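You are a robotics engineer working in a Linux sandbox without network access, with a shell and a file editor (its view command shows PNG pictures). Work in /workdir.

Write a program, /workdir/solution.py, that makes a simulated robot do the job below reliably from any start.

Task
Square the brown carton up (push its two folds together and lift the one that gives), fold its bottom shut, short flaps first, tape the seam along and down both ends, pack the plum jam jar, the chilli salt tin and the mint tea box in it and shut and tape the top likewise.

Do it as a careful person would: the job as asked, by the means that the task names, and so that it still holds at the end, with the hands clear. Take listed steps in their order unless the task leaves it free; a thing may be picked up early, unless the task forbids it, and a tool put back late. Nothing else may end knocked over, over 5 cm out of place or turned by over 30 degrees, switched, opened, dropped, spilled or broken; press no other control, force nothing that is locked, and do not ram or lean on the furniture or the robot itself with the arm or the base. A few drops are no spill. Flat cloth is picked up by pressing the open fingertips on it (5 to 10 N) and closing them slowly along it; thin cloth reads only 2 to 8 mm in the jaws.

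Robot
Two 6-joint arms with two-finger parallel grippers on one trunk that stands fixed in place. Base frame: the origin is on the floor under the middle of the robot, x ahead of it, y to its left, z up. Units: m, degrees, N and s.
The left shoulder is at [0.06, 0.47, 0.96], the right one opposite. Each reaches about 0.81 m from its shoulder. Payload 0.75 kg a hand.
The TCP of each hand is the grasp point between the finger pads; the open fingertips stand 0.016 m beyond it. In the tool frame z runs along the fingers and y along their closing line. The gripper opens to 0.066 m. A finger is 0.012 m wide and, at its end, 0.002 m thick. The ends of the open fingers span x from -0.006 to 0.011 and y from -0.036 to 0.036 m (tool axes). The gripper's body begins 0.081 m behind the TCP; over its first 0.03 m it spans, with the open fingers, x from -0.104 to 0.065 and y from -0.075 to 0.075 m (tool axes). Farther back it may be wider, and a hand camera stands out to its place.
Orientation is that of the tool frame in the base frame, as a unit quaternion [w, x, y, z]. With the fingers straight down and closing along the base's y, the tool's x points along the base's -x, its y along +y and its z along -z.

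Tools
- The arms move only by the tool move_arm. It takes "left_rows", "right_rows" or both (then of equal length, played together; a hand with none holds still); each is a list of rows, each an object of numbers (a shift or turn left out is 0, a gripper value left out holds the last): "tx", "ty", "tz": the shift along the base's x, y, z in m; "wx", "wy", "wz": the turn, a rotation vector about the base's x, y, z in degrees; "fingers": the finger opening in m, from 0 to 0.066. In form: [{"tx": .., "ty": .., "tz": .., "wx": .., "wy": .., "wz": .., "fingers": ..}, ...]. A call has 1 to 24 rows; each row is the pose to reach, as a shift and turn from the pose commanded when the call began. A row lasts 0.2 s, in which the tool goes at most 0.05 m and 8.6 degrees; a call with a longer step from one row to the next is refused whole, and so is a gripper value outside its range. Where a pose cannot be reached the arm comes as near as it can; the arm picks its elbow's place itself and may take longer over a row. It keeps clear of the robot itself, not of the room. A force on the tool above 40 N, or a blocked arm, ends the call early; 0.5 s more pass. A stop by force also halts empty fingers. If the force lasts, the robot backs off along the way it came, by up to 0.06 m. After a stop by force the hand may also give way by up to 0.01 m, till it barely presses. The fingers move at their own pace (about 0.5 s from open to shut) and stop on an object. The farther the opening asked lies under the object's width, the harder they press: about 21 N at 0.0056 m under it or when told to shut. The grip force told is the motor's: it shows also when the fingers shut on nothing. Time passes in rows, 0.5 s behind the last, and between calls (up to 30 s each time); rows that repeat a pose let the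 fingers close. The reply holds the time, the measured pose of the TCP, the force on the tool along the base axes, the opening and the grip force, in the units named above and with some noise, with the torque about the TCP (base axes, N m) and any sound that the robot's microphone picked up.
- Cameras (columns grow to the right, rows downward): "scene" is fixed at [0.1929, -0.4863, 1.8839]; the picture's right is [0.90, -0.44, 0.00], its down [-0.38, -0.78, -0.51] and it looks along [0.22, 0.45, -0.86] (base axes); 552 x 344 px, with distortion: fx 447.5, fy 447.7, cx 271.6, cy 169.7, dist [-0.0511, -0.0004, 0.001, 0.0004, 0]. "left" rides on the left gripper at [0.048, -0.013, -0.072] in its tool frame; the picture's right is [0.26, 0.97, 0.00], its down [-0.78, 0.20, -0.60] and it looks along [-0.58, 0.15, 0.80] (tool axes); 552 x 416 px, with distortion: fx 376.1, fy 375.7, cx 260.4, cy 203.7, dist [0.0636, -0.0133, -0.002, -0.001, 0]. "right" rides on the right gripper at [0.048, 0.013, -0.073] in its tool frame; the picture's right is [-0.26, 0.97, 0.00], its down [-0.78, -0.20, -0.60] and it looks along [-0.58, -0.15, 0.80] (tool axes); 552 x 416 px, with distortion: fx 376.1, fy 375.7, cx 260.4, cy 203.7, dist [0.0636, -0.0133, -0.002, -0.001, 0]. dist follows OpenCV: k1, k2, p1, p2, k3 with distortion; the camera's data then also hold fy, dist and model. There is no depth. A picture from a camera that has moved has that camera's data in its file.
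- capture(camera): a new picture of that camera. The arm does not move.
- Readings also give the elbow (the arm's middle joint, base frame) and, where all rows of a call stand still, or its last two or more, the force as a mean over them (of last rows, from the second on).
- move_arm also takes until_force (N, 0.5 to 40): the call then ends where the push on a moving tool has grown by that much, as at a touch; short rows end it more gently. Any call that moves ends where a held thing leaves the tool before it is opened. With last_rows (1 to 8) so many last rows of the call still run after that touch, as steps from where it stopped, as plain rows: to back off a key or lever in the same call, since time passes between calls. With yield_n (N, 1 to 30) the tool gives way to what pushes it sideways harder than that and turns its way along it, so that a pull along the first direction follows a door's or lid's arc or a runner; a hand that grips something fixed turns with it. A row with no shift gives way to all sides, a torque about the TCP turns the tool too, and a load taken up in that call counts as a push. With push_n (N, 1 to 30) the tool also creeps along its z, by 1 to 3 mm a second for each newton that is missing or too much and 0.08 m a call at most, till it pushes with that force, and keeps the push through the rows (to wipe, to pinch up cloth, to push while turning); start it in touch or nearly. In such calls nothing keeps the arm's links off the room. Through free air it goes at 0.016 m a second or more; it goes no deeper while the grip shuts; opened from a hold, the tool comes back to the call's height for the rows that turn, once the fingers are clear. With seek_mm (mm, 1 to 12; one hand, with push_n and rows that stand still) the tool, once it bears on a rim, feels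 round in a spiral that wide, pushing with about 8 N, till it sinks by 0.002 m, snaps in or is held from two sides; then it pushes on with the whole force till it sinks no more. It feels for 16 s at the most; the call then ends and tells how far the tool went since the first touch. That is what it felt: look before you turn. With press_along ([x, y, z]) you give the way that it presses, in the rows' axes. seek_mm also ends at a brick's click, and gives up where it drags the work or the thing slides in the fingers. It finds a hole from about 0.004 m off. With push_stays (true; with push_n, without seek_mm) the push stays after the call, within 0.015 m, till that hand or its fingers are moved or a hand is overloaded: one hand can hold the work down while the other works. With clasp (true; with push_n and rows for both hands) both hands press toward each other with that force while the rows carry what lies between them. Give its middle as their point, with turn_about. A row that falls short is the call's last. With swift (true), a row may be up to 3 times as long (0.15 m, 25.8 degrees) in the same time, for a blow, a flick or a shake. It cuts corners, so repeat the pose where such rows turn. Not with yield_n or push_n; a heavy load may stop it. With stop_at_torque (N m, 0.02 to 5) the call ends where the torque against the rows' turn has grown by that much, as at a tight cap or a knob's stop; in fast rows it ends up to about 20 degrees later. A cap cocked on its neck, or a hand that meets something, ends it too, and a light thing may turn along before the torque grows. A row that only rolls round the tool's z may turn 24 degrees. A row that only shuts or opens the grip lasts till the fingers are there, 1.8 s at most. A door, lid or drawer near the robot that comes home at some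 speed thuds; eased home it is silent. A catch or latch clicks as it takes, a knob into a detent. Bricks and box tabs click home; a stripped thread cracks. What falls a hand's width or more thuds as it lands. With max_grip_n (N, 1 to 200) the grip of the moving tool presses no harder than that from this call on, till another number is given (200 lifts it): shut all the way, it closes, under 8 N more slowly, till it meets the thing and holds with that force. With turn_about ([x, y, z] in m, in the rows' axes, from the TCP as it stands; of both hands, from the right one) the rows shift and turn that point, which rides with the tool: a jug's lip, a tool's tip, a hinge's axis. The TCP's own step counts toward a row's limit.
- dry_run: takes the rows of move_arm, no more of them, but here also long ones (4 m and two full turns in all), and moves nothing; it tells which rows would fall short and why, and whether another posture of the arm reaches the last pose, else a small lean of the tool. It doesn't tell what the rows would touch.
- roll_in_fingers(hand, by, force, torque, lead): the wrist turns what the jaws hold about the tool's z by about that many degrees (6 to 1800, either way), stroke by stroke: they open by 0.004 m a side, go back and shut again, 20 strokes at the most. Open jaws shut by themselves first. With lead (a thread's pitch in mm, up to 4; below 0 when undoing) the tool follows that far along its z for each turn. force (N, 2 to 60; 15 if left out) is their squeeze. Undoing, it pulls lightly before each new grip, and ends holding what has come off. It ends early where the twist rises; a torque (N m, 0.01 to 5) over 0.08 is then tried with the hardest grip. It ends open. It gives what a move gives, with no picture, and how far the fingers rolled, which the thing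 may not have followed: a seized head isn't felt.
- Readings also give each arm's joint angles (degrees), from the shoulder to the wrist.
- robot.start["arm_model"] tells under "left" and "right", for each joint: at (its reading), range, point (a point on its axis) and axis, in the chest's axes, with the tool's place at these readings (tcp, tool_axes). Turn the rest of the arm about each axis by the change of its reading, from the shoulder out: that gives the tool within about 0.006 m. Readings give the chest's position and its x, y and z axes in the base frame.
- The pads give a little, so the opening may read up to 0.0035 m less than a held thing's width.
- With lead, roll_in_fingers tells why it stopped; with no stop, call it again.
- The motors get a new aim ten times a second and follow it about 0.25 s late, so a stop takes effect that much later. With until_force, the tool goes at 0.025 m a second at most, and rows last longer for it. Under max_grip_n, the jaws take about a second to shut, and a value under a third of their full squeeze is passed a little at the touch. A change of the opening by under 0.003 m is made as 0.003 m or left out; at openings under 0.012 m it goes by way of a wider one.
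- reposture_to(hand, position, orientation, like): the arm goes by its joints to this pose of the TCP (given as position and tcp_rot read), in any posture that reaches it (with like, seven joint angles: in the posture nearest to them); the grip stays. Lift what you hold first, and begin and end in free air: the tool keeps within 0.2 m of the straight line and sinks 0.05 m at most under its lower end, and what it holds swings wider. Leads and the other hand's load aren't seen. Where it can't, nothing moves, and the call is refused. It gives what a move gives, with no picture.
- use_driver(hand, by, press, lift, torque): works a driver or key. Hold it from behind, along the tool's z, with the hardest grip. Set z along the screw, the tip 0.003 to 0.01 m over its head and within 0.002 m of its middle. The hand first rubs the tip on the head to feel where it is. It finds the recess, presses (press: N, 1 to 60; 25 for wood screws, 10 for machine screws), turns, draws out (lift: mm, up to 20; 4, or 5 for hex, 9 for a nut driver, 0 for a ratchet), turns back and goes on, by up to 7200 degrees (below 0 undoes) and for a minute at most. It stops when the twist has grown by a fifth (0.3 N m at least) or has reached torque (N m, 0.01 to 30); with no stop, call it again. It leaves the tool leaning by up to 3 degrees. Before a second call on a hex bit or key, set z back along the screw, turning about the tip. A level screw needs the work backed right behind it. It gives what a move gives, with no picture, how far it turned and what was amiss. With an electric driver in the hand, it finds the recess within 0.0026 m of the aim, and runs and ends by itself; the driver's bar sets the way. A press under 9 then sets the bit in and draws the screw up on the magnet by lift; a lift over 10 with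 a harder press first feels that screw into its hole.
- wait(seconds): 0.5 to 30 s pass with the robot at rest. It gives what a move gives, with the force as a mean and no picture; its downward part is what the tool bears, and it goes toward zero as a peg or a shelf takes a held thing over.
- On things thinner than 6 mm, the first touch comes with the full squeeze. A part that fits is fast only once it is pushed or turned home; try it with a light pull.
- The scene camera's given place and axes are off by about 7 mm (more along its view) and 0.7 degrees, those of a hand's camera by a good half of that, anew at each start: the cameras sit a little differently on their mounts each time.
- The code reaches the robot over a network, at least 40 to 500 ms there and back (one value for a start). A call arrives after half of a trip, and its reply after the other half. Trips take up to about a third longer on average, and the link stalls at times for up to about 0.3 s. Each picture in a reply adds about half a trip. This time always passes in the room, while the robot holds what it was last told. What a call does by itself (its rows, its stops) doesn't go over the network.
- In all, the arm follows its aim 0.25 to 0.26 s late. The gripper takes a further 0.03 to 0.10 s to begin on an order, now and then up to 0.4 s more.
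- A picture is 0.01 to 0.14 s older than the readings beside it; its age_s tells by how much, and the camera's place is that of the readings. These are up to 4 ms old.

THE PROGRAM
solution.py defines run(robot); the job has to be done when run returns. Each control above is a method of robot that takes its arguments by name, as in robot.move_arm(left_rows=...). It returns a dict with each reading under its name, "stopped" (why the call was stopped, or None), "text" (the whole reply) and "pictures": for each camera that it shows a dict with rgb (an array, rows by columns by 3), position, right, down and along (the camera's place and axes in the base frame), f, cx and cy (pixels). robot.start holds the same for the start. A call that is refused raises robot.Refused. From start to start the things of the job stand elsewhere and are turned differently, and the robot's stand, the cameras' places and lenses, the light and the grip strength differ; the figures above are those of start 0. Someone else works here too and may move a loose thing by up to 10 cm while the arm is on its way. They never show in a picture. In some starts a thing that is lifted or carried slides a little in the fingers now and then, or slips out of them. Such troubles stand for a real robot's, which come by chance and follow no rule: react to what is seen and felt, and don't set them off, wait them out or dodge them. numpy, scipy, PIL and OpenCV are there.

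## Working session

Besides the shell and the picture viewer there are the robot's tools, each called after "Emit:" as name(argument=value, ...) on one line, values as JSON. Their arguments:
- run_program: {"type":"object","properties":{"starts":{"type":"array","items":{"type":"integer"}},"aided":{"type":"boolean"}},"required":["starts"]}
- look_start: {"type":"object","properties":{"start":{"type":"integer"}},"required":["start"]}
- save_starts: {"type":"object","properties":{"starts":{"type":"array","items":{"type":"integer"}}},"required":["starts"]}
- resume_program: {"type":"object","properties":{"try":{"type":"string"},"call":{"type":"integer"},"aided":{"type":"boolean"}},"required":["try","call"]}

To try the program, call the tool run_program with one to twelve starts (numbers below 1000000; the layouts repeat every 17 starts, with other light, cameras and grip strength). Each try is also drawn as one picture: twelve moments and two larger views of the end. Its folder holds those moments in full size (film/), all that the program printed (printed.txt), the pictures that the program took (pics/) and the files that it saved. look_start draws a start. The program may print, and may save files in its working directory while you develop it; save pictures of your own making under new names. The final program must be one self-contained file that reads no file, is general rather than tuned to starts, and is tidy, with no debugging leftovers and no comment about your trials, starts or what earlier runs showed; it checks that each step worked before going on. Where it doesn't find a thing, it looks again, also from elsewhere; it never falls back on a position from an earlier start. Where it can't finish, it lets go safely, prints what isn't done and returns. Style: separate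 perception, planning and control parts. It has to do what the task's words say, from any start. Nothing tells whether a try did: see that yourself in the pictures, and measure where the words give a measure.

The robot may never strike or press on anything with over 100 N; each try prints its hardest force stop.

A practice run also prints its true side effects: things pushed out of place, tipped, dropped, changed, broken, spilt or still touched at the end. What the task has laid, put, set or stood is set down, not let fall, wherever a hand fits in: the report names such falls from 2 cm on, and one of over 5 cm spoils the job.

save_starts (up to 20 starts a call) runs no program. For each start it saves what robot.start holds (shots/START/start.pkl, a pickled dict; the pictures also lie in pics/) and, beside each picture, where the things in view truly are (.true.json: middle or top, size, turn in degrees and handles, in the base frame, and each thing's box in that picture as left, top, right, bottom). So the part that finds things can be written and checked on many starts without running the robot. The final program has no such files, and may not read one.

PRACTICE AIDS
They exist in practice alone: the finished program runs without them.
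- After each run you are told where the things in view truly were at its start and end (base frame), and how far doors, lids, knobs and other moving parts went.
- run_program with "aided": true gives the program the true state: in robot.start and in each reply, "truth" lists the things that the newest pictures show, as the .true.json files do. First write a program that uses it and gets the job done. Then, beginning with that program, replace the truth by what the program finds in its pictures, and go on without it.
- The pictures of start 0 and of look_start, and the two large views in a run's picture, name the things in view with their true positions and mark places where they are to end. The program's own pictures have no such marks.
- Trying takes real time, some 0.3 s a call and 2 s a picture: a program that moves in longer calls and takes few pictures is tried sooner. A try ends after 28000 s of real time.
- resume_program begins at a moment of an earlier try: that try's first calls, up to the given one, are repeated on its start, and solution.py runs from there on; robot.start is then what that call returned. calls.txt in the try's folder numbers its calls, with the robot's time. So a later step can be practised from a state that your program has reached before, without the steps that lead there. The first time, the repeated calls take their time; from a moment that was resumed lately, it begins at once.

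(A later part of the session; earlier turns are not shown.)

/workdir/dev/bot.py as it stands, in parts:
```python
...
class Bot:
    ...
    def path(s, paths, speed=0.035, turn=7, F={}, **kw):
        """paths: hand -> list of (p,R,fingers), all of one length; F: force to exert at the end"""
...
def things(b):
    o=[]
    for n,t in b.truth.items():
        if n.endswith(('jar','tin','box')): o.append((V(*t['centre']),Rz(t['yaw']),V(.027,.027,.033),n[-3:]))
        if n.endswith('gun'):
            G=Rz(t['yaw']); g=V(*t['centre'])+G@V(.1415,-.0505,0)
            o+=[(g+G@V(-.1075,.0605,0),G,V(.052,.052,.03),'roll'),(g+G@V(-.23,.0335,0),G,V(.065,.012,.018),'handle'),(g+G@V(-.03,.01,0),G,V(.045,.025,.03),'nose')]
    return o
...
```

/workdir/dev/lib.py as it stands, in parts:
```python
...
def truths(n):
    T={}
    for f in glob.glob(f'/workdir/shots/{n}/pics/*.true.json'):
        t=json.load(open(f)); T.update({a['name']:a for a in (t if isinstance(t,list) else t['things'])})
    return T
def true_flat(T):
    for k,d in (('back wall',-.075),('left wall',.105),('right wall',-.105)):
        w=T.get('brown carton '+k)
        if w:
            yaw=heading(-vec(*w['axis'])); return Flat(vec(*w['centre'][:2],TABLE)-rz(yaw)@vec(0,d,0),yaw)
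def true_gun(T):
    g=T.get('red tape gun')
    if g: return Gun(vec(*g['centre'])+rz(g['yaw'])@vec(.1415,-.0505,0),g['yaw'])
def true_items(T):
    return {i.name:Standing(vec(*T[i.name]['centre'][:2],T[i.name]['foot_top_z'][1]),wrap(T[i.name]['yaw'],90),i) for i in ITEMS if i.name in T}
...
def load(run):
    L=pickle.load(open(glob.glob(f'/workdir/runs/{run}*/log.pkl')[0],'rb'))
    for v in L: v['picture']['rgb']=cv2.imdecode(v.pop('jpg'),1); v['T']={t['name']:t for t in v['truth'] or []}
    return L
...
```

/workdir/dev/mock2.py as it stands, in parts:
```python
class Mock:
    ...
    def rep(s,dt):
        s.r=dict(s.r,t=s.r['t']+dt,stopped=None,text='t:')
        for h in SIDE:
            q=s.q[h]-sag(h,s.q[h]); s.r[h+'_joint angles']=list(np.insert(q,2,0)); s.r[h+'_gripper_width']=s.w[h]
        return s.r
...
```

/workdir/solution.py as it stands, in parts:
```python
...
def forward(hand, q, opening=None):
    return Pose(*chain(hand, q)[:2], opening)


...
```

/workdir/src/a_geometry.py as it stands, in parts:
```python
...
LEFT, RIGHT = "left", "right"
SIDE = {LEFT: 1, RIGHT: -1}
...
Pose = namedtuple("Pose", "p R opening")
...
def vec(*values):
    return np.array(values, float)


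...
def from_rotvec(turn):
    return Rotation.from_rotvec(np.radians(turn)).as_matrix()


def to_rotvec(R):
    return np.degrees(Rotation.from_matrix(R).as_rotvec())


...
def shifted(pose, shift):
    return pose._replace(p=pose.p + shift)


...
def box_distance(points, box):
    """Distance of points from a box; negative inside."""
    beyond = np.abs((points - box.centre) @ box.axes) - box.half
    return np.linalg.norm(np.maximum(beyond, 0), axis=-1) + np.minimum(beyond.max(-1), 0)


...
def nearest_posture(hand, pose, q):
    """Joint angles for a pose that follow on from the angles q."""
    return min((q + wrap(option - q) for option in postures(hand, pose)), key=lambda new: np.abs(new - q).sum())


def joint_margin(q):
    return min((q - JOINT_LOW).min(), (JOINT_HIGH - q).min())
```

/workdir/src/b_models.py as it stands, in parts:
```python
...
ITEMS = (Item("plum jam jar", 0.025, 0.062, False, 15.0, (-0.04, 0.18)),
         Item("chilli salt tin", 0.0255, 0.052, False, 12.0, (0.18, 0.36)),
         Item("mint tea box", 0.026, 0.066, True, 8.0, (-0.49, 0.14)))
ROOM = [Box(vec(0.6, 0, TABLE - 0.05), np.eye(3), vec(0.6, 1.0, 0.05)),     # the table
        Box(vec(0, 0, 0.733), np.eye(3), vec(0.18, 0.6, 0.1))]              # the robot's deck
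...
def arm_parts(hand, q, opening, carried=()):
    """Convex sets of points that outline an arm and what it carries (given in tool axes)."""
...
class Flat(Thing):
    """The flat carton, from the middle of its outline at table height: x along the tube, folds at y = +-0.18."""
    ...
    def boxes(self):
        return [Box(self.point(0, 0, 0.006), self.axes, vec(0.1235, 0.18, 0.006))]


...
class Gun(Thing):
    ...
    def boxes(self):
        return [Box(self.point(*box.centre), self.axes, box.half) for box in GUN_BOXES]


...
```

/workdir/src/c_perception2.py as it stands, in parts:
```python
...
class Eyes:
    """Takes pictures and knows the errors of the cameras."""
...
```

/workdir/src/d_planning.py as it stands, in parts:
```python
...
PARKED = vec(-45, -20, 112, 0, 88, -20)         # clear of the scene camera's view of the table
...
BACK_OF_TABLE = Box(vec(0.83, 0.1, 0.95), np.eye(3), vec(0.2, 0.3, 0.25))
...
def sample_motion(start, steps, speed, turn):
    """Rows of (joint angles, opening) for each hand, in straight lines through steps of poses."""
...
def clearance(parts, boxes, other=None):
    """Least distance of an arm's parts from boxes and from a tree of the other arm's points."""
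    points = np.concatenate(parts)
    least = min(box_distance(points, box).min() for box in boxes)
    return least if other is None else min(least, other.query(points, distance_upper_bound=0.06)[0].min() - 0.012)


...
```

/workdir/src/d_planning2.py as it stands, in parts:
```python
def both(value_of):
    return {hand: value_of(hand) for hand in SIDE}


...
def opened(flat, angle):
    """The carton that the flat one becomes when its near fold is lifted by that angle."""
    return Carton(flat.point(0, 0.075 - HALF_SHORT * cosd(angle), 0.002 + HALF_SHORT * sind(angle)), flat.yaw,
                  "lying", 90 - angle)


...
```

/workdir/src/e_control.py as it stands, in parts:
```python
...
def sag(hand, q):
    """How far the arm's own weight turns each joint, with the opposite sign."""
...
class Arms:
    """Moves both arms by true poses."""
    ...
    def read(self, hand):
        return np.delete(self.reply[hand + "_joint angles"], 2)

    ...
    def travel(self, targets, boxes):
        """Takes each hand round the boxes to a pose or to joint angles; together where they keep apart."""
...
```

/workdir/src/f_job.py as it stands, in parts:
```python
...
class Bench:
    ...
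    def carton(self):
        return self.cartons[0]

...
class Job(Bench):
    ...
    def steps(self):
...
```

```bash
cd /workdir; sed -n 1,300p src/f_job.py
```

```text
# ======================================================================================
# The job
# ======================================================================================

SURE = 0.5                              # share of its edges that confirms a thing
NEARBY, ANYWHERE = 0.02, 0.12           # how far from its last place a thing is looked for
SHUT = (90, 90, 90, 90)


def require(condition, otherwise):
    if not condition:
        raise Trouble(otherwise)


class Bench:
    """Keeps track of the things on the table, and brings the hands to them."""

    def __init__(self, robot):
        self.arms = Arms(robot)
        self.eyes = Eyes(robot, self.arms)
        self.cartons = []               # what the carton may be like, the likeliest first
        self.gun, self.hold = None, None
        self.things = {}                # those that still stand outside

    @property
    def carton(self):
        return self.cartons[0]

    def expect(self, carton):
        self.cartons = [carton, self.carton]

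    def obstacles(self, but=None):
        if self.gun is None:
            return [CLUTTER, BACK_OF_TABLE]
        things = [self.carton, *self.things.values()] + ([] if self.hold else [self.gun])
        return [BACK_OF_TABLE] + [box for thing in things if thing is not but for box in thing.boxes()]

    def travel(self, targets, but=None):
        self.arms.travel(targets, self.obstacles(but))

    def step_aside(self, *hands):
        self.travel({hand: ASIDE for hand in hands})

    def locate(self, name, find, guesses, hands, spare):
        """Looks near the first guess, then widely round all of them, then again with spare hands from above."""
        for attempt in range(2):
            views = self.eyes.views(hands)
            found, share = find(views, guesses[0], NEARBY)
            if share < SURE + 0.1:
                found, share = best_fit([(found, share)] + [find(views, guess, ANYWHERE) for guess in guesses])
            if share > SURE:
                return found
            if attempt or not spare:
                raise Trouble(f"the {name} is not to be seen")
            self.step_aside(*spare)
            hands = spare[:1]
            self.travel({hands[0]: overlooking(hands[0], guesses[0].centre)})

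    def see_carton(self, hands=(LEFT, RIGHT), spare=()):
        carton = self.locate("carton", find_carton, self.cartons, hands, spare)
        self.cartons = [carton if carton.attitude == "flat" else replace(carton, play=np.minimum(carton.play, 8))]

    def see_gun(self, hands=(LEFT,), spare=(LEFT,)):
        self.gun = self.locate("tape gun", lambda views, gun, radius: find_gun(views, gun, radius, 8 + 320 * radius),
                               [self.gun], hands, spare)

    def see_thing(self, item, hands=(RIGHT,)):
        self.things[item] = self.locate(item.name, find_standing, [self.things[item]], hands, (RIGHT,))

    def approach(self, hover, look):
        """Goes to the poses that hover() gives and looks from there, till the thing is where they expect it."""
        for _ in range(4):
            self.travel(hover())
            look()
            if all(np.linalg.norm(reachable(hand, pose).p - self.arms.goal(hand).p) < 0.015
                   for hand, pose in hover().items()):
                return
        raise Trouble("a thing does not stay where it is")

    def approach_carton(self, hover):
        attitude = self.carton.attitude

        def look():
            self.see_carton()
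            require(self.carton.attitude == attitude, "the carton does not lie as it did")

        self.approach(lambda: hover(self.carton), look)

    def survey(self):
        """Finds all things, and learns the errors of the arms and cameras from views of the flat carton."""
        self.gun = None
        self.travel(both(lambda hand: PARKED))
        for hand in SIDE:
            self.arms.reposture(hand, PARKED)
        flat, share = find_flat([self.eyes.view(SCENE)])
        if share < SURE:
            self.travel({LEFT: overlooking(LEFT, vec(0.4, 0.05, TABLE))})
            flat, share = find_flat(self.eyes.views([LEFT]))
        require(share > SURE, "the flat carton is not to be seen")
        views = []
        for hand in SIDE:
            for q in calibration_postures(hand, flat):
                self.travel({hand: q})
                views.append(self.eyes.view(hand))
            self.travel({hand: PARKED})
        scene = self.eyes.view(SCENE)
        again, share = fit_pose([scene], flat_shape, flat)
        require(share > SURE and np.linalg.norm(again.centre - flat.centre) < 0.003, "the carton has been moved")
        self.eyes.errors, flat = calibrate(scene, views, again)
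        for hand in SIDE:
            self.arms.set_errors(hand, self.eyes.errors[hand][6:12], self.eyes.errors[hand][12:] / 1000)
        self.cartons = [flat]
        self.things = {item: self.locate(item.name, lambda views, thing, _: find_standing(views, thing, 0.33),
                                         [Standing(vec(0.45, -0.27, TRAY + item.height), 0, item)], (), (RIGHT,))
                       for item in ITEMS}
        self.gun = self.locate("tape gun", lambda views, gun, _: find_gun(views, gun, 0.28, 60),
                               [Gun(vec(0.58, 0.32, GUN_HEIGHT), 0)], (), (LEFT,))


class Job(Bench):
    """The steps of the job. Each looks first at what is left to do, so that it can be tried again."""

    def __init__(self, robot):
        super().__init__(robot)
        self.gun_home, self.slots, self.carried = None, None, None

    # ---- The tape gun ----

    def take_gun(self):
        arms = self.arms
        self.approach(lambda: {LEFT: gun_hover(self.gun, gun_skew(self.gun))}, self.see_gun)
        self.gun_home = self.gun_home or self.gun
        grasp = gun_grasp(self.gun, gun_skew(self.gun))
        arms.move(LEFT, shifted(grasp, 0.045 * Z))
        arms.settle(LEFT)
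        arms.move(LEFT, grasp, speed=0.012)
        arms.settle(LEFT)
        arms.grip([LEFT], 0.0, max_grip_n=200)
        require(0.016 < arms.width(LEFT) < 0.028, "the fingers have missed the tape gun's handle")
        self.hold = Hold()
        arms.carry(LEFT, gun_load(self.hold))
        arms.shift({LEFT: 0.08 * Z}, speed=0.008)
        arms.shift({LEFT: 0.12 * Z}, speed=0.02)
        self.check_gun()

    def check_gun(self):
        require(self.arms.width(LEFT) > 0.016, "the tape gun has left the hand")
        hold, share = find_hold(self.eyes.views([LEFT], loads=False), self.arms.pose(LEFT), self.hold)
        if share > SURE:
            self.hold = hold
            self.arms.carry(LEFT, gun_load(hold))

    def put_gun(self, place):
        """Lays the gun down nose first; it swings back in the fingers as the handle sinks."""
        arms, skew = self.arms, gun_skew(place)
        middle = place.point(-0.14, 0.05, 0)
        place = Gun(middle + rz(skew) @ (place.centre - middle), place.yaw + skew)
        end = gun_grasp(place)._replace(opening=0.0)
        self.travel({LEFT: shifted(end, place.axes @ vec(0.02, 0, 0.16))})
        arms.move(LEFT, shifted(end, place.axes @ vec(0.02, 0, 0.11)))
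        arms.settle(LEFT)
        arms.move(LEFT, shifted(end, place.axes @ vec(0.008, 0, 0.05)), speed=0.008)
        arms.carry(LEFT, NO_LOAD._replace(weight=2.0))
        arms.move(LEFT, end, speed=0.006)
        arms.carry(LEFT, NO_LOAD)
        arms.move(LEFT, end)
        arms.grip([LEFT], 0.05)
        self.gun, self.hold = place, None
        arms.shift({LEFT: 0.05 * Z}, speed=0.012)
        arms.move(LEFT, gun_hover(place, 0))
        self.see_gun()

    # ---- Squaring the carton up and standing it bottom up ----

    def lay_out(self):
        """Drags the flat carton to where there is room to square it."""
        arms = self.arms
        for _ in range(5):
            place, crowded = squaring_place(self.carton, self.gun, self.things.values())
            if crowded and np.linalg.norm(self.gun.centre - GUN_REST.centre) > 0.03:
                self.take_gun()
                self.put_gun(GUN_REST)
                continue
            if np.abs(self.carton.centre - place.centre).max() < 0.013 and abs(wrap(self.carton.yaw)) < 5:
                return
            self.approach_carton(lambda flat: raised(dragging(drag_stroke(flat, place))[0], 0.05))
            stroke = drag_stroke(self.carton, place)
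            steps, press = dragging(stroke), both(lambda hand: -4 * Z)
            arms.follow([raised(steps[0], 0.008)])
            arms.follow(steps[:1], speed=0.005, push=press)
            self.expect(stroke[-1])
            arms.follow(steps[1:], speed=0.01, push=press)
            arms.shift(both(lambda hand: 0.005 * Z))
            arms.shift(both(lambda hand: 0.05 * Z))
            self.see_carton(spare=(LEFT, RIGHT))
        raise Trouble("the flat carton does not follow the fingers")

    def feel_table(self, flat):
        """Sets both hands' fingertips on the table beside the flat carton, which tells their true height."""
        arms = self.arms
        step = {LEFT: pinning(flat, 0.018, 0.001), RIGHT: shifted(hooking(flat, 2), flat.axes @ vec(0, -0.016, -0.001))}
        arms.follow([raised(step, 0.014)])
        arms.settle(LEFT, RIGHT)
        arms.follow([step], speed=0.005, push=both(lambda hand: -5 * Z))
        for hand in SIDE:
            arms.arm[hand].base = arms.arm[hand].base + arms.lack(hand)[2] * Z
        arms.follow([{LEFT: pinning(flat, 0.012, 0.0075), RIGHT: step[RIGHT]}], speed=0.005)
        arms.settle(LEFT)

    def pin(self, flat):
        """Slides the left fingertips against the upper layer's edge and presses the lower layer down."""
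        arms = self.arms
        for height in (0.0075, 0.009, 0.006):
            arms.move(LEFT, pinning(flat, 0.012, height), speed=0.005)
            arms.settle(LEFT)
            arms.move(LEFT, pinning(flat, -0.003, height), speed=0.004)
            arms.move(LEFT, pinning(flat, -0.003, 0.0045), push=-7 * Z)
            if abs(arms.lack(LEFT)[2]) < 0.002:
                return
            arms.move(LEFT, pinning(flat, -0.003, 0.014))
        raise Trouble("the left fingertips find no hold on the flat carton's lower layer")

    def square_up(self):
        arms = self.arms
        self.see_carton((), (LEFT, RIGHT))
        if self.carton.attitude == "flat":
            self.lay_out()
            self.approach_carton(lambda flat: raised({LEFT: pinning(flat, 0.018, 0), RIGHT: hooking(flat, 2)}, 0.06))
            flat = self.carton
            require(abs(flat.centre[0] - 0.47) < 0.025 and abs(flat.yaw) < 10, "the flat carton has been moved")
            self.feel_table(flat)
            self.pin(flat)
            arms.move(RIGHT, hooking(flat, 2), speed=0.004, push=hook_push(flat, 0))
            flat = replace(flat, centre=flat.centre - arms.lack(RIGHT)[1] * Y)
            self.expect(opened(flat, 90))
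            for start, end in zip((2, 8, 15, 30, 60), (8, 15, 30, 60, 90)):
                arms.move(RIGHT, *(hooking(flat, angle) for angle in np.linspace(start, end, 4)),
                          speed=0.007, push=hook_push(flat, end))
            arms.move(RIGHT, *(hooking(flat, angle) for angle in np.linspace(90, 135, 8)), speed=0.01, push=vec(0, 1, -3))
            arms.wait(13)
            arms.shift({LEFT: 0.005 * Z})
            arms.move(LEFT, pinning(flat, 0.016, 0.012), pinning(flat, 0.03, 0.08), speed=0.012)
            arms.move(RIGHT, *(hooking(flat, angle) for angle in np.linspace(135, 78, 8)), speed=0.012)
            arms.shift({RIGHT: vec(0, -0.02, 0.04)})
            self.see_carton(spare=(LEFT, RIGHT))
        require(self.carton.attitude == "lying" and abs(self.carton.shear) < 12, "the carton has not opened square")

    def stand_up(self):
        arms = self.arms
        self.see_carton(spare=(LEFT, RIGHT))
        if self.carton.attitude == "lying":
            self.approach_carton(lambda carton: pinching(carton, 0, 0.05, 0.04))
            arms.follow([pinching(self.carton, 0, 0.05)], speed=0.015)
            arms.grip(SIDE, 0.0, max_grip_n=200)
            steps, stood = standing_up(self.carton)
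            self.expect(stood)
            arms.follow(steps, speed=0.025)
            arms.follow([pinching(stood, 90, 0.0)], speed=0.008)
            arms.grip(SIDE, 0.04)
            arms.follow([pinching_from_above(stood, 0.04), raised(pinching_from_above(stood, 0.04), 0.04)])
            self.see_carton(spare=(LEFT, RIGHT))
        require(self.carton.attitude == "bottom up", "the carton does not stand")
        self.bring_to_work()

    def bring_to_work(self):
        """Carries the standing carton by its upright flaps to the work place."""
        arms = self.arms
        self.approach_carton(lambda carton: raised(pinching_from_above(carton, 0.04), 0.04))
        arms.follow([pinching_from_above(self.carton, 0.04)], speed=0.015)
        arms.grip(SIDE, 0.0, max_grip_n=200)
        steps = spinning(self.carton)
        self.expect(moved_to(self.carton, WORK, 1, self.carton.centre[2]))
        arms.follow(steps, speed=0.02)
        arms.grip(SIDE, 0.04)
        arms.shift(both(lambda hand: 0.04 * Z))
        self.see_carton(spare=(LEFT, RIGHT))
        require(self.at_work(), "the carton is not at the work place")

    def at_work(self):
        return np.linalg.norm((self.carton.centre - WORK.centre)[:2]) < 0.03 and abs(self.carton.yaw - WORK.yaw) < 10

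    # ---- Folding ----

    def fold_short_bottom(self):
        """Folds the short flaps so far in that they spring back to about level."""
        arms = self.arms
        self.approach_carton(lambda carton: raised(overfolding(carton, 0, 0.025), 0.04))
        carton = self.carton
        arms.follow([overfolding(carton, 0, 0.014)])
        self.cartons = [replace(carton, upper=(88, 88, 0, 0), play=(40, 40, 8, 8))]
        arms.follow([overfolding(carton, angle) for angle in np.linspace(0, 170, 12)], speed=0.02)
        arms.wait(6)
        arms.follow([overfolding(carton, angle) for angle in np.linspace(170, 70, 6)], speed=0.02)
        arms.follow([raised(overfolding(carton, 50), 0.07)])
        self.see_carton(spare=(LEFT, RIGHT))
        require(min(self.carton.upper[:2]) > 65, "the short flaps do not stay down")

    def long_hover(self, carton, hand):
```

```bash
cd /workdir; sed -n 301,600p src/f_job.py; cat dev/lib.py dev/rec.py dev/mock2.py dev/m0.py
```

```text
        return folding_long(carton, hand, min(carton.upper[LONG_FLAP[hand]], 40), 0.026)

    def shut_bottom(self):
        """Folds the long flaps from both sides at once, since the empty carton would slide."""
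        arms = self.arms
        if max(self.carton.upper[2:]) < 25 and min(self.carton.upper[:2]) < 65:
            self.fold_short_bottom()
        self.approach_carton(lambda carton: both(lambda hand: shifted(self.long_hover(carton, hand), 0.04 * Z)))
        carton = self.carton
        arms.follow([both(lambda hand: self.long_hover(carton, hand))])
        arms.settle(LEFT, RIGHT)
        start = min(*carton.upper[2:], 40)
        self.cartons = [replace(carton, upper=(90, 90, 50, 50), play=(0, 0, 48, 48))]
        arms.follow([both(lambda hand: folding_long(carton, hand, angle)) for angle in np.linspace(start, 60, 6)],
                    speed=0.012)
        arms.follow([{LEFT: folding_long(carton, LEFT, 90, radius=0.052), RIGHT: barring(carton, -0.012, 0.02, -0.012)}],
                    speed=0.008, push={LEFT: -7 * Z, RIGHT: -4 * Z})
        self.lay_bar(carton)

    def shut_top(self):
        """The right hand holds the short flaps down till the inner long flap covers them."""
        arms = self.arms
        straddle = max(self.carton.upper[2:]) < 25
        if straddle:
            self.tuck_short_top()
        carton = self.carton
        start = min(carton.upper[INNER], 40)
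        self.travel({LEFT: shifted(self.long_hover(carton, LEFT), 0.03 * Z)})
        arms.move(LEFT, self.long_hover(carton, LEFT))
        arms.settle(LEFT)
        arms.move(LEFT, *(folding_long(carton, LEFT, angle, radius=np.interp(angle, [30, 60], [0.06, 0.04]))
                          for angle in np.linspace(start, 75, 9)), speed=0.012, push=-2 * Z)
        self.cartons = [replace(carton, upper=(90, 90, 50, carton.upper[OUTER]), play=(0, 0, 48, 48))]
        if straddle:
            arms.shift({RIGHT: carton.axes @ vec(0.012, -0.004, 0.04)}, speed=0.012)
            arms.move(RIGHT, shifted(arms.goal(RIGHT), carton.axes @ vec(0.04, -0.04, 0.075))._replace(opening=0.0))
        arms.move(LEFT, *(folding_long(carton, LEFT, angle, radius=0.052) for angle in (80, 90)), speed=0.012, push=-7 * Z)
        self.travel({RIGHT: shifted(self.long_hover(carton, RIGHT), 0.05 * Z)})
        arms.move(RIGHT, self.long_hover(carton, RIGHT))
        arms.settle(RIGHT)
        arms.move(RIGHT, *(folding_long(carton, RIGHT, angle)
                           for angle in np.linspace(min(carton.upper[OUTER], 40), 60, 7)), speed=0.012)
        arms.move(RIGHT, barring(carton, -0.012, 0.02, -0.012), speed=0.008, push=-4 * Z)
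        self.lay_bar(carton)

    def tuck_short_top(self):
        arms = self.arms

        def hover(carton):
            return tucking(carton, min(*carton.upper[:2], 40), 0.02)

        self.approach_carton(lambda carton: raised(hover(carton), 0.045))
        carton = self.carton
        arms.follow([hover(carton)])
        arms.settle(LEFT, RIGHT)
        self.cartons = [replace(carton, upper=(60, 60, *carton.upper[2:]), play=(48, 48, 8, 8))]
        arms.follow([tucking(carton, angle) for angle in np.linspace(min(*carton.upper[:2], 40), 104, 10)],
                    speed=0.012, push=both(lambda hand: -2 * Z))
        arms.follow([{LEFT: tucking(carton, 104, radius=0.04, along=-0.005)[LEFT], RIGHT: straddling(carton, 0.004)}],
                    speed=0.008, push={LEFT: -5 * Z, RIGHT: -3 * Z})
        arms.move(RIGHT, straddling(carton, 0.014), speed=0.005, push=-9 * Z)
        arms.shift({LEFT: carton.axes @ vec(0, 0.03, 0.03)})
        arms.shift({LEFT: carton.axes @ vec(0, 0.04, 0.07)})

    def lay_bar(self, carton):
        """The right fingers take over both long flaps, and the left hand leaves."""
        arms = self.arms
        arms.move(RIGHT, barring(carton, -0.012), speed=0.008, push=carton.axes @ vec(-3, 0, -9))
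        arms.shift({LEFT: 0.012 * Z})
        arms.shift({LEFT: carton.axes @ vec(-0.06, 0.03, 0.08)})
        arms.move(RIGHT, barring(carton, -0.012), push=-13 * Z)
        require(abs(arms.lack(RIGHT)[2]) < 0.012, "the long flaps do not go down")
        others, self.cartons = self.cartons, [replace(carton, upper=SHUT, play=(0, 0, 0, 0))]
        try:
            self.see_carton((LEFT,))
        except Trouble:
            self.cartons = others
            raise

    # ---- Taping ----

    def roll(self, stations, ahead=0.0, down=0.0, **options):
        """Takes the roller through (along, height, lean) stations, pushing ahead and down with so many newtons."""
        self.arms.move(LEFT, *(rolling(self.hold, self.carton, *station) for station in stations),
                       push=self.carton.axes @ vec(0, ahead, -down), **{"speed": 0.006, "turn": 4, **options})

    def roller(self):
        """How far along the seam, and how high above the top, the roller is."""
        hand = self.arms.pose(LEFT)
        point = hand.p + hand.R @ self.hold.roller
        return (point - self.carton.centre) @ self.carton.axes[:, 1], point[2] - self.carton.top

    def tape_near_end(self):
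        """Sticks the tape's end to the near wall and rolls up round the edge."""
        arms = self.arms
        self.travel({LEFT: rolling(self.hold, self.carton, -0.16, 0.04, 0)})
        self.check_gun()
        for force in (5, 6.5, 8):
            self.roll([(-0.155, 0.02, 0), (-0.135, -0.05, 0)], speed=0.025)
            arms.settle(LEFT)
            arms.heard = ""
            self.roll([(-WALL, -0.05, 0)], force)
            self.roll([(-WALL, -0.008, 0)], force, -1)
            self.roll([(-WALL, 0.002, 0)], 3, -2)
            self.roll([(-WALL, 0.021, 0)], 0, -2)
            if "rip" in arms.heard:
                break
        else:
            raise Trouble("the tape does not stick to the end wall")
        self.roll([(-0.104, 0.019, 0)], 2)
        self.roll([(-0.098, ROLLER, 0), (-0.088, ROLLER, 0)], 2, 8)
        require(self.roller()[0] > -0.104 and self.roller()[1] > 0.005, "the roller has not come onto the top")

    def tape_seam(self):
        """The right fingers make way for the roller, and come back behind it."""
        arms, carton = self.arms, self.carton
        arms.shift({RIGHT: 0.008 * Z})
        arms.move(RIGHT, barring(carton, -0.02, 0.04, 0.035), barring(carton, -0.055, 0.045, 0.06), speed=0.02)
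        self.roll([(0, ROLLER, 10), (0.04, ROLLER, 16), (0.075, ROLLER, 22)], 2, 8, speed=0.008)
        arms.move(RIGHT, barring(carton, -0.055, 0.02), speed=0.025)
        arms.move(RIGHT, barring(carton, -0.055), speed=0.008, push=-13 * Z)
        self.roll([(0.1, ROLLER, 28)], 2, 7)

    def tape_far_end(self):
        """Rolls round the far edge and down the wall, then tips the blade onto the tape."""
        arms = self.arms
        self.roll([(0.112, ROLLER, 35)], 2, 4)
        self.roll([(0.122, 0.008, 43), (0.128, 0.0, 52), (0.128, -0.008, 60)], 1, 1)
        for _ in range(3):
            along, height = self.roller()
            if along > WALL and height < -0.002:
                break
            arms.settle(LEFT)
        arms.heard = ""
        self.roll([(WALL, -0.008, 60)], -4.5)
        self.roll([(WALL, -0.048, 60)], -4.5, 1)
        for lean in (52, 44, 37, 30, 22):
            if "snap" in arms.heard:
                break
            self.roll([(WALL, -0.05, lean)], -3, turn=3)
        cut = "snap" in arms.heard
        self.roll([(0.15, -0.05, 35)], speed=0.008)
        self.roll([(0.165, 0.04, 30)], speed=0.015)
        require(cut or "snap" in arms.heard, "the tape is not cut")

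    def tape(self, rest):
        self.take_gun()
        self.tape_near_end()
        self.tape_seam()
        self.tape_far_end()
        self.arms.shift({RIGHT: 0.008 * Z})
        self.arms.shift({RIGHT: 0.06 * Z})
        self.put_gun(rest or self.gun_home)
        self.check_tape()

    def check_tape(self):
        carton = self.carton
        self.travel(both(lambda hand: inspecting(hand, carton)))
        self.see_carton()

    def close_bottom(self):
        self.shut_bottom()
        self.tape(GUN_REST)

    def close_top(self):
        self.shut_top()
        self.tape(None)

    # ---- Turning over and packing ----

    def turn_over(self):
        arms = self.arms
        self.see_carton(spare=(LEFT, RIGHT))
        if self.carton.attitude == "bottom up":
            self.step_aside(RIGHT)
            middle, yaw, _, slope = turning_over(self.carton)[0]
            hover = clasping(middle + 0.13 * Z, yaw, 0, slope, 0.04)
            arms.reposture(RIGHT, arms.posture(RIGHT, hover[RIGHT], flipped=True))
            self.travel({LEFT: hover[LEFT]})
            self.see_carton()
            stages = turning_over(self.carton)
            arms.follow([clasping(*stages[0], 0.016)])
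            arms.settle(LEFT, RIGHT)
            self.expect(Carton(vec(*WORK.centre[:2], MIDDLE_HEIGHT["upright"]), WORK.yaw, "upright", -self.carton.shear,
                               lower=SHUT, play=(8, 8, 8, 8)))
            for stage in stages:
                arms.follow([clasping(*stage, 0.001)], speed=0.008, turn=5,
                            push=both(lambda hand: -6 * SIDE[hand] * rz(stage[1]) @ Y))
            middle, yaw, turned, slope = stages[-1]
            arms.follow([clasping(middle, yaw, turned, slope, 0.012)], speed=0.005)
            arms.follow([clasping(middle + 0.065 * Z, yaw, turned, -25, 0.025),
                         clasping(middle + 0.17 * Z, yaw, turned, -30, 0.05)])
            arms.reposture(RIGHT, ASIDE)
            self.see_carton(spare=(LEFT, RIGHT))
        require(self.carton.attitude == "upright", "the carton has not turned over")

    def spread_flaps(self):
        """Bends the top flaps outwards, to make room for the hand."""
        arms = self.arms
        for walls in (SHORT_FLAP, LONG_FLAP):
            self.approach_carton(lambda carton: raised(spreading(carton, walls, 17), 0.06))
            carton = self.carton
            arms.follow([spreading(carton, walls, 17)])
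            self.cartons = [replace(carton, upper=tuple(-24 if wall in walls.values() else carton.upper[wall] for wall in range(4)),
                                    play=(24, 24, 24, 24))]
            arms.follow([spreading(carton, walls, angle) for angle in np.linspace(0, -65, 5)], speed=0.01)
            arms.follow([spreading(carton, walls, angle) for angle in np.linspace(-40, 0, 4)], speed=0.015)
            arms.shift(both(lambda hand: 0.06 * Z))
        self.step_aside(LEFT, RIGHT)
        self.see_carton((), (LEFT, RIGHT))
        require(max(self.carton.upper) < -8, "the top flaps do not stay spread")

    def pack(self, item):
        arms = self.arms
        self.slots = self.slots or share_slots(self.things.values())
        slot = self.slots[item]

        def grasp():
            thing = self.things[item]
            return thing_grasp(thing, slot.tilt, self.obstacles(but=thing))

        self.see_thing(item, ())
        self.approach(lambda: {RIGHT: shifted(grasp()[0], (0.116 - item.height) * Z)}, lambda: self.see_thing(item))
        pose, yaw = grasp()
        arms.move(RIGHT, shifted(pose, 0.035 * Z))
        arms.settle(RIGHT)
        arms.move(RIGHT, pose, speed=0.012)
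        arms.grip([RIGHT], 0.0, max_grip_n=item.grip)
        require(0.044 < arms.width(RIGHT) < 0.056, f"the fingers have missed the {item.name}")
        thing = self.things.pop(item)
        self.carried = thing
        arms.carry(RIGHT, thing_load(thing, pose))
        arms.shift({RIGHT: 0.08 * Z}, speed=0.015)

        def placing(height):
            turn = rz(self.carton.yaw + 90 - yaw)
            point = in_slot(self.carton, item, slot).centre + turn @ (pose.p - thing.centre)
            return Pose(point + height * Z, turn @ pose.R, 0.0)

        self.approach(lambda: {RIGHT: placing(0.17)}, lambda: self.see_carton((RIGHT,)))
        arms.move(RIGHT, placing(0.075), speed=0.025)
        arms.settle(RIGHT)
        arms.move(RIGHT, placing(0.012), speed=0.012)
        arms.carry(RIGHT, NO_LOAD)
        arms.move(RIGHT, placing(-0.001), speed=0.005)
        arms.grip([RIGHT], OPEN)
        self.carried = None
        arms.shift({RIGHT: 0.055 * Z}, speed=0.015)
        packed, share = find_standing([self.eyes.view(RIGHT)], in_slot(self.carton, item, slot), NEARBY)
        arms.move(RIGHT, placing(0.17)._replace(opening=OPEN))
        require(share > SURE, f"the {item.name} is not to be seen in the carton")

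    def finish(self):
        self.travel(both(lambda hand: PARKED))

    def steps(self):
        return [("finding the things", self.survey),
                ("squaring the carton up", self.square_up),
                ("standing it bottom up", self.stand_up),
                ("shutting and taping its bottom", self.close_bottom),
                ("turning it over", self.turn_over),
                ("spreading its top flaps", self.spread_flaps),
                *((f"packing the {item.name}", lambda item=item: self.pack(item)) for item in ITEMS),
                ("shutting and taping its top", self.close_top),
                ("taking the hands away", self.finish)]


def run(robot):
    job = Job(robot)
    for _, step in job.steps():
        step()
import glob,pickle,json,os,sys,time
for f in sorted(glob.glob('/workdir/src/[a-f]_*.py')): exec(compile(open(f).read(),f,'exec'))
np.set_printoptions(precision=3,suppress=True,linewidth=200)
def truths(n):
    T={}
    for f in glob.glob(f'/workdir/shots/{n}/pics/*.true.json'):
        t=json.load(open(f)); T.update({a['name']:a for a in (t if isinstance(t,list) else t['things'])})
    return T
def true_flat(T):
    for k,d in (('back wall',-.075),('left wall',.105),('right wall',-.105)):
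        w=T.get('brown carton '+k)
        if w:
            yaw=heading(-vec(*w['axis'])); return Flat(vec(*w['centre'][:2],TABLE)-rz(yaw)@vec(0,d,0),yaw)
def true_gun(T):
    g=T.get('red tape gun')
    if g: return Gun(vec(*g['centre'])+rz(g['yaw'])@vec(.1415,-.0505,0),g['yaw'])
def true_items(T):
    return {i.name:Standing(vec(*T[i.name]['centre'][:2],T[i.name]['foot_top_z'][1]),wrap(T[i.name]['yaw'],90),i) for i in ITEMS if i.name in T}
def save(ims,cols=3,scale=1.,out='/workdir/tmp/m.png'):
    ims=[cv2.resize(np.ascontiguousarray(i),None,fx=scale,fy=scale,interpolation=cv2.INTER_CUBIC if scale>1 else cv2.INTER_AREA) for i in ims]
    h=max(i.shape[0] for i in ims); w=max(i.shape[1] for i in ims); W=np.zeros((h*((len(ims)+cols-1)//cols),w*min(cols,len(ims)),3),'u1')
    for k,i in enumerate(ims): W[k//cols*h:k//cols*h+i.shape[0],k%cols*w:k%cols*w+i.shape[1]]=i if i.ndim==3 else i[...,None]
    cv2.imwrite(out,W[...,::-1])
def start(n): return pickle.load(open(f'/workdir/shots/{n}/start.pkl','rb'))
def load(run):
    L=pickle.load(open(glob.glob(f'/workdir/runs/{run}*/log.pkl')[0],'rb'))
    for v in L: v['picture']['rgb']=cv2.imdecode(v.pop('jpg'),1); v['T']={t['name']:t for t in v['truth'] or []}
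    return L
ERR0={LEFT:np.zeros(15),RIGHT:np.zeros(15),'scene':np.zeros(6)}
def mkview(v,E=ERR0):
    r=v['reply']; q={h:np.delete(r[h+'_joint angles'],2) for h in SIDE}
    parts=[p for h in SIDE for p in arm_parts(h,q[h]+E[h][6:12],r[h+'_gripper_width'])]
    w=View(v['camera'],v['picture'],q.get(v['camera']),E[v['camera']],parts); w.rgb=v['picture']['rgb']; return w
def draw(w,edges=None,boxes=(),k=1,col=(0,255,0)):
    im=cv2.resize(w.rgb,None,fx=k,fy=k,interpolation=cv2.INTER_CUBIC); m=cv2.resize(w.free,None,fx=k,fy=k)<.5; im[m]=im[m]*.7+vec(0,0,70)
    if edges is not None:
        for u in w.camera.project(edges.points[w.sees(edges.points,boxes)]): cv2.circle(im,tuple(np.round((u+.5)*k-.5).astype(int)),1,col,-1)
    return im if w.name=='scene' else im[::-1,::-1]
def startview(n,cam='scene'):
    s=start(n); return mkview(dict(camera=cam,picture=s['pictures'][cam],reply=s))
RUNS62=(102,105,109,110,113,117)
def load62(n):
    L=load(f'062_start{n}'); E=pickle.load(open(f'/workdir/tmp/E{n}.pkl','rb')); T={}
    for v in L: T.update(v['T'])
    return L,E,T


# ---- development harness ----
import pickle, traceback, glob, os, time
np.set_printoptions(precision=4, suppress=True, linewidth=200)
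class Rec:
    def __init__(s, robot):
        s.r = robot; s.start = robot.start; s.Refused = robot.Refused; s.log = []; s.truth = {}; s.fresh = {}; s.calls = 0; s.last = robot.start; s.see(robot.start); s.extra = lambda: None
    def see(s, r):
        if r.get('truth'):
            s.fresh = {t['name']: t for t in r['truth']}; s.truth.update(s.fresh)
    def __getattr__(s, name):
        def call(**k):
            r = getattr(s.r, name)(**k); s.calls += 1; s.see(r)
            if name == 'capture':
                p = r['pictures'][k['camera']]
                s.log.append(dict(camera=k['camera'], picture={a: b for a, b in p.items() if a != 'rgb'}, jpg=cv2.imencode('.png', p['rgb'])[1], reply={a: b for a, b in s.last.items() if a != 'pictures'}, truth=r.get('truth'), extra=s.extra()))
            else:
                s.last = r
                odd = [l[:170] for l in r['text'].split('\n') if not l.startswith(('left_', 'right_', 'chest', 't:', 'left joints', 'right joints', 'stops so', 'heard: rip'))]
                if odd: print('   !', r['t'], odd)
            return r
        return call
    def save(s): pickle.dump(s.log, open('log.pkl', 'wb'))
class Mock:
    class Refused(Exception): pass
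    def __init__(s,n):
        s.start=start(n); s.start['truth']=list(truths(n).values()); s.r=dict(s.start)
        s.q={h:np.delete(s.r[h+'_joint angles'],2) for h in SIDE}; s.cmd={h:forward(h,s.q[h]+sag(h,s.q[h])) for h in SIDE}; s.w={h:OPEN for h in SIDE}
    def rep(s,dt):
        s.r=dict(s.r,t=s.r['t']+dt,stopped=None,text='t:')
        for h in SIDE:
            q=s.q[h]-sag(h,s.q[h]); s.r[h+'_joint angles']=list(np.insert(q,2,0)); s.r[h+'_gripper_width']=s.w[h]
        return s.r
    def move_arm(s,**k):
        for h in SIDE:
            o=s.cmd[h]
            for r in k.get(h+'_rows') or []:
                c=Pose(o.p+vec(r['tx'],r['ty'],r['tz']),from_rotvec([r['wx'],r['wy'],r['wz']])@o.R,0); assert 0<=r['fingers']<=.066
                assert np.linalg.norm(c.p-s.cmd[h].p)<.05 and np.linalg.norm(to_rotvec(c.R@s.cmd[h].R.T))<8.6
                s.cmd[h]=c; q=nearest_posture(h,c,s.q[h]); s.w[h]=r['fingers']
                if np.abs(q-s.q[h]).max()>20: print('MOCK: jump',h,s.q[h].round(),q.round())
                s.q[h]=q
        n=len(k.get('left_rows') or k.get('right_rows')); assert n<=24
        return s.rep(.2*n+.6)
    def reposture_to(s,hand,position,orientation,like):
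        w,x,y,z=orientation; s.cmd[hand]=Pose(vec(*position),Rotation.from_quat([x,y,z,w]).as_matrix(),0); s.q[hand]=nearest_posture(hand,s.cmd[hand],np.delete(like,2))
        return s.rep(2)
    def wait(s,seconds): return s.rep(seconds)
    def capture(s,camera): s.rep(.3); return {'pictures':{camera:s.start['pictures'][camera]},'truth':s.r.get('truth')}
exec(open('/workdir/dev/lib.py').read()); exec(open('/workdir/dev/mock2.py').read()); exec(open('/workdir/dev/rec.py').read()); exec(open('/workdir/dev/collect.py').read())
os.chdir('/workdir/tmp/mock')
for n in range(17): t=time.time(); print(n,end=' '); run(Mock(n)); print('   %.1f'%(time.time()-t))
```

```bash
cd /workdir; cat > dev/m1.py <<'EOF'
exec(open('/workdir/dev/lib.py').read()); exec(open('/workdir/dev/mock2.py').read())
import inspect, traceback
def stack(): return [f.function for f in inspect.stack(0)]
class Mock3(Mock):
    def __init__(s,n): super().__init__(n); s.held={h:0 for h in SIDE}; s.worst={}; s.job=None; s.calls=0
    def move_arm(s,**k):
        st=stack(); name=next((f for f in st[1:] if hasattr(Job,f) and f not in('travel','roll','approach','approach_carton','step_aside','__init__')),'?')+('/t' if 'travel' in st else '')
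        if 'max_grip_n' in k:
            if 'take_gun' in st: s.held[LEFT]=.021
            elif 'pack' in st: s.held[RIGHT]=.05
        n=len(k.get('left_rows') or k.get('right_rows')); assert n<=24
        o=dict(s.cmd)
        for i in range(n):
            for h in SIDE:
                if not k.get(h+'_rows'): continue
                r=k[h+'_rows'][i]
                c=Pose(o[h].p+vec(r['tx'],r['ty'],r['tz']),from_rotvec([r['wx'],r['wy'],r['wz']])@o[h].R,0); assert 0<=r['fingers']<=.066
                assert np.linalg.norm(c.p-s.cmd[h].p)<.05 and np.linalg.norm(to_rotvec(c.R@s.cmd[h].R.T))<8.6
                s.cmd[h]=c; q=nearest_posture(h,c,s.q[h])
                if r['fingers']>s.held[h]: s.held[h]=0
                s.w[h]=max(r['fingers'],s.held[h])
                if np.abs(q-s.q[h]).max()>20: print('  jump',name,h,s.q[h].round(),q.round())
                s.q[h]=q
            s.check(name)
        s.calls+=1
        r=s.rep(.2*n+.6); r['text']='heard: rip snap'; return r
    def check(s,name):
        j=s.job; P={h:np.concatenate(arm_parts(h,s.q[h]-sag(h,s.q[h]),s.w[h],j.arms.arm[h].load.parts)) for h in SIDE}
        d={'hands':cKDTree(P[LEFT]).query(P[RIGHT],distance_upper_bound=.05)[0].min()}
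        for h in SIDE:
            d['deck'+h[0]]=box_distance(P[h],ROOM[1]).min(); d['back'+h[0]]=box_distance(P[h],BACK_OF_TABLE).min(); d['joint'+h[0]]=joint_margin(s.q[h])/400
            if j.gun is not None:
                if not j.hold and 'gun' not in name: d['gun'+h[0]]=clearance([P[h]],j.gun.boxes())
                if j.things and 'pack' not in name: d['things'+h[0]]=clearance([P[h]],[b for t in j.things.values() for b in t.boxes()])
                if 'gun' in name or 'pack' in name or 'check' in name: d['carton'+h[0]]=clearance([P[h]],j.carton.boxes())
        for k,v in d.items():
            if v<s.worst.get((name,k),.012): s.worst[name,k]=v
class MJob(Job):
    def survey(s):
        T=truths(s.n); s.travel(both(lambda h:PARKED)); s.cartons=[true_flat(T)]; s.gun=true_gun(T); ti=true_items(T); s.things={i:ti[i.name] for i in ITEMS}
    def locate(s,name,find,guesses,hands,spare): return guesses[0]
find_hold=lambda views,hand,hold:(hold,1)
_fs=find_standing; find_standing=lambda views,thing,radius:(thing,1)
Eyes.view=lambda s,name,loads=True:None
if os.path.exists('/workdir/dev/m1_extra.py'): exec(open('/workdir/dev/m1_extra.py').read())
for n in map(int,sys.argv[1:]):
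    r=Mock3(n); j=MJob(r); j.n=n; r.job=j; t=time.time(); times=[]
    try:
        for name,step in j.steps(): step(); times.append(round(r.r['t']))
    except Exception as e:
        print(n,'FAIL',name,repr(e),[f'{f.name}:{f.lineno}' for f in traceback.extract_tb(e.__traceback__)][1:])
    print(n,'t',times,'calls',r.calls,'cpu %.0f'%(time.time()-t),{f'{a}:{b}':round(v*1000) for (a,b),v in r.worst.items()})
EOF
python dev/m1.py 9 0 7
```

```text
9 FAIL squaring the carton up Trouble("the left fingertips find no hold on the flat carton's lower layer") ['square_up:234', 'pin:223']
9 t [4] calls 38 cpu 1 {'feel_table:deckl': 8, 'pin:deckl': 5}
0 FAIL squaring the carton up Trouble("the left fingertips find no hold on the flat carton's lower layer") ['square_up:234', 'pin:223']
0 t [5] calls 39 cpu 2 {'feel_table:deckl': 9, 'pin:deckl': 6}
7 FAIL squaring the carton up Trouble("the left fingertips find no hold on the flat carton's lower layer") ['square_up:234', 'pin:223']
7 t [5] calls 45 cpu 2 {'lay_out:backl': 2, 'feel_table:deckl': 9, 'pin:deckl': 5}
```

```bash
cd /workdir; cat > dev/m1_extra.py <<'EOF'
_read=Arms.read
Arms.read=lambda s,h: s.arm[h].goal-s.arm[h].offsets if hasattr(s,'arm') else _read(s,h)
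EOF
python dev/m1.py 9 0 7
```

```text
9 FAIL standing it bottom up Trouble('no free way for the left arm') ['stand_up:254', 'approach_carton:89', 'approach:75', 'travel:41', 'travel:188', 'find_route:90']
9 t [4, 62] calls 25 cpu 2 {'feel_table:deckl': 5, 'square_up:deckl': 6}
0 FAIL standing it bottom up Trouble('no free way for the left arm') ['stand_up:254', 'approach_carton:89', 'approach:75', 'travel:41', 'travel:188', 'find_route:90']
0 t [5, 65] calls 26 cpu 2 {'feel_table:deckl': 6, 'feel_table:thingsr': 12, 'pin:thingsr': 12, 'square_up:deckl': 6}
7 FAIL standing it bottom up Trouble('no free way for the left arm') ['stand_up:254', 'approach_carton:89', 'approach:75', 'travel:41', 'travel:188', 'find_route:90']
7 t [5, 78] calls 32 cpu 3 {'lay_out:backl': 2, 'feel_table:deckl': 6, 'square_up:deckl': 6}
```

```bash
cd /workdir; cat >> dev/m1_extra.py <<'EOF'
_fr=find_route
def find_route(hand,start,end,opening,load,boxes,other):
    try: return _fr(hand,start,end,opening,load,boxes,other)
    except Trouble:
        for nm,q in(('start',start),('end',end)):
            P=arm_parts(hand,q,opening,load.parts)
            print('   ',nm,q.round(),forward(hand,q).p,'other',round(other.query(np.concatenate(P))[0].min()*1000),[(i,round(clearance(P,[b])*1000)) for i,b in enumerate(boxes) if clearance(P,[b])<.025])
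        raise
EOF
python dev/m1.py 9; grep -n "guarded" -A40 runs/037*/solution.py | tail -60
```

```text
    start [ 74.  28. 110. -64.  49.  32.] [0.309 0.092 0.831] other 153 [(1, 13)]
    end [ 72.  24. 133. -94.  58. 154.] [0.325 0.189 0.838] other 218 []
9 FAIL standing it bottom up Trouble('no free way for the left arm') ['stand_up:254', 'approach_carton:89', 'approach:75', 'travel:41', 'travel:188', 'find_route:5', 'find_route:90']
9 t [4, 62] calls 25 cpu 2 {'feel_table:deckl': 5, 'square_up:deckl': 6}
191-def news(b):
192-    print('   ',[ (n,{k:v for k,v in t.items() if k not in('name','box')}) for n,t in {t['name']:t for t in b.log[-1].get('truth') or []}.items() if 'tape' in n])
193-INP=V(-.1937,.035,-.001); INR=Ry(-40)@DOWN
194-def GT(o,G): return (o+G@INP,G@INR,0.)
195-def gunpath(b,pts,s,n=1,**kw):
196-    return b.path({L:[GT(o,gunR(s,l)) for o,l in pts]},**kw)
197-def claspR(h,phi,beta=52):
198-    s=SIDE[h]; u=Ry(phi)@Z; b=np.radians(beta); return frame(-(np.sin(b)*u+np.cos(b)*V(0,s,0)),x=u)
199-def clasp(c,phi,gap,A=np.eye(3),sh=0,f=.066):
200-    """both tools on the short walls of a carton whose middle is c"""
201-    o={}
202-    for h in SIDE:
203-        Rr=A@claspR(h,phi); o[h]=(tip(c+A@V(0,SIDE[h]*(.109+gap),0),Rr),Rr,f)
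204-    return o
205-def run2(b,seq,**kw): return b.path({h:[o[h] for o in seq] for h in SIDE},**kw)
206-def pinch(c,T,phi,f,A=np.eye(3),back=0):
207-    """both tools on the near short flaps of a tube with middle c, turned by T about y"""
208-    o={}
209-    for h in SIDE:
210-        Rr=A@Ry(T+phi)@DOWN; o[h]=(c+A@Ry(T)@V(-.1095,SIDE[h]*.105,0)-back*Rr[:,2],Rr,f)
211-    return o
212-def boxpts(x0,x1,y0,y1,z0,z1,d=9):
213-    g=np.stack(np.meshgrid(*[np.linspace(a,b,max(2,int(abs(b-a)/d)+2)) for a,b in((x0,x1),(y0,y1),(z0,z1))],indexing='ij'),-1).reshape(-1,3)
214-    return g[(np.isin(g[:,0],(x0,x1)).astype(int)+np.isin(g[:,1],(y0,y1))+np.isin(g[:,2],(z0,z1)))>=2]
--
280:@guarded
281-def run(robot,S):
282-    b=S['b']=Bot(robot,DQ9,'032_start9')
283-    T=b.truth; c=V(.474,.0655,.819); A=Rz(-2); b.obst=panels(c,A)+things(b); b.f={L:0,R:.05}
284-    b.go2((V(.29,.14,.89),None,0),(V(.34,-.10,.95),None,.05)); b.go2((V(.29,.178,.88),Ry(-60)@DOWN,.05),(V(.30,-.06,.9),Ry(-50)@DOWN,.05))
285-    run2(b,[pinch(c,0,.05,A,back=.04)]); b.settle(L,R)
286-    run2(b,[pinch(c,0,.05,A)],speed=.015); run2(b,[pinch(c,0,0,A)]); b.obst=things(b)
287-    c1=V(c[0]-.02,.04,.88); c2=V(.34,0,.88)
288-    run2(b,[pinch(c1,0,0,A)],speed=.02)
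289-    run2(b,[pinch(c1+(c2-c1)*k,90*k,0,A) for k in np.linspace(0,1,10)[1:]])
290-    c2[2]=.8635; run2(b,[pinch(c2,90,0,A)],speed=.01); ph={L:-100,R:-80}; run2(b,[pinch(c2,90,.03,A),pinch(c2,90,.03,A,phi=ph)]); run2(b,[pinch(c2,90,0,A,phi=ph)]); c3=V(.36,.03,.873)
291-    run2(b,[pinch(c2+.01*Z,90,0,A,phi=ph),pinch(c3,90,0,Rz(-50),phi=ph)][:1]+[pinch(c2+.01*Z+(c3-c2-.01*Z)*k,90,0,Rz(-2-48*k),phi=ph) for k in np.linspace(0,1,7)[1:]]); A=Rz(-50); c2=c3
292-    c2[2]=.8625; c=c2
293-    run2(b,[pinch(c2,90,0,A,phi=ph)],speed=.01); b.obst=[p for p in panels(c,A@Ry(90)) if p[3] not in('lb','rb')]+things(b); c[2]=.864
294-    run2(b,[pinch(c2,90,.04,A,phi=ph)],speed=.01); b.cap(); b.show('free',c=1); print(cpose(b).get('left wall'),cpose(b).get('right wall'))
295-    W=lambda *a:c+A@V(*a)
296-    def sf(a,r=.05,off=.002):
297-        o={}
298-        for h in SIDE:
299-            s=SIDE[h]; Rr=A@Rx(-s*np.interp(a,[0,90,120,170],[25,18,14,0]))@Ry(-6)@DOWN; o[h]=(tip(fpt(W(.008,s*.107,.0445),A@V(0,s,0),a,np.interp(a,[110,150],[r,.035]),off),Rr),Rr,0)
300-        return o
301-    run2(b,[pinch(c2,90,.04,A,up=.03,phi=ph)])
302-    run2(b,[sf(0,.09,.025),sf(0,.05,.012)]); b.settle(L,R)
303-    run2(b,[sf(k) for k in np.linspace(0,170,12)[1:]],speed=.02); b.wait(6); b.cap(); print(flaps(b))
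304-    run2(b,[sf(k) for k in np.linspace(170,70,6)[1:]],speed=.02); b.cap(); print(flaps(b),'|',flaps(b,'top'),b.carton())
305-    def lf(a,r=.062,off=.005):
306-        o={}
307-        for h in SIDE:
308-            s=SIDE[h]; out=A@V(-s,0,0); Rr=A@Ry(-s*np.interp(a,[0,90],[30,35]))@DOWN
309-            o[h]=(tip(fpt(c+out*.077+V(0,0,.0485),out,a,r,off),Rr),Rr,0)
310-        return o
311-    b.go2((W(0,.08,.14),None,0),(W(0,-.08,.14),None,0))
312-    run2(b,[lf(0,.10,.03)]); run2(b,[lf(0,.062,.012)]); b.settle(L,R); b.obst=things(b)
313-    run2(b,[lf(k) for k in np.linspace(0,90,8)[1:]],speed=.012,F={L:-3*Z,R:-3*Z}); b.wait(8); b.cap(); b.show('long',L,R); print(flaps(b),'|',flaps(b,'top'),b.carton())
314-    run2(b,[lf(k) for k in np.linspace(90,30,4)[1:]],speed=.012); b.cap(); print(flaps(b),'|',flaps(b,'top'),b.carton()); print(cpose(b))
```

```bash
cd /workdir; cat > tmp/dbg.py <<'EOF'
exec(open('/workdir/dev/lib.py').read())
c=opened(Flat(vec(.47,.07,.74),0),90); boxes=ROOM+c.boxes()
for nm,q in(('s',vec(74,28,110,-64,49,32)),('e',vec(72,24,133,-94,58,154))):
    pose=forward(LEFT,q,.05)
    for sh in (0.05*Z,.11*Z,.18*Z,-.07*pose.R[:,2]):
        try:
            rows=sample_motion({LEFT:q},[{LEFT:shifted(pose,sh)}],.03,7)
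            print(nm,sh,rows[-1][LEFT][0].round(),[(round(1000*clearance(arm_parts(LEFT,r[LEFT][0],.05),boxes[:2])),round(1000*clearance(arm_parts(LEFT,r[LEFT][0],.05),boxes[2:]))) for r in rows])
        except OutOfReach as e: print(nm,sh,e)
    print(round(1000*clearance(arm_parts(LEFT,q,.05),boxes[:2])),round(1000*clearance(arm_parts(LEFT,q,.05),boxes[2:])))
EOF
python tmp/dbg.py
```

```text
s [0.   0.   0.05] [ 74.  21. 109. -58.  53.  23.] [(31, 16), (53, 8)]
s [0.   0.   0.11] [ 74.  15. 105. -53.  58.  13.] [(33, 16), (58, 6), (84, 25), (111, 46)]
s [0.   0.   0.18] [ 74.  10.  98. -48.  66.   2.] [(35, 15), (62, 7), (91, 32), (114, 50), (115, 70), (116, 95)]
s [-0.049 -0.     0.05 ] [ 81.  20. 111. -57.  57.  28.] [(16, 35), (32, 44), (44, 56)]
13 26
e [0.   0.   0.05] [ 72.  14. 133. -88.  58. 143.] [(38, 24), (54, 9)]
e [0.   0.   0.11] [ 72.   4. 131. -80.  59. 128.] [(39, 23), (58, 4), (82, 15), (107, 41)]
e [0.   0.   0.18] [ 72.  -5. 125. -72.  63. 112.] [(40, 21), (62, 3), (89, 21), (115, 51), (122, 81), (124, 110)]
e [-0.062 -0.001  0.033] [ 84.  16. 136. -80.  63. 149.] [(13, 42), (10, 57), (15, 70)]
33 30
```

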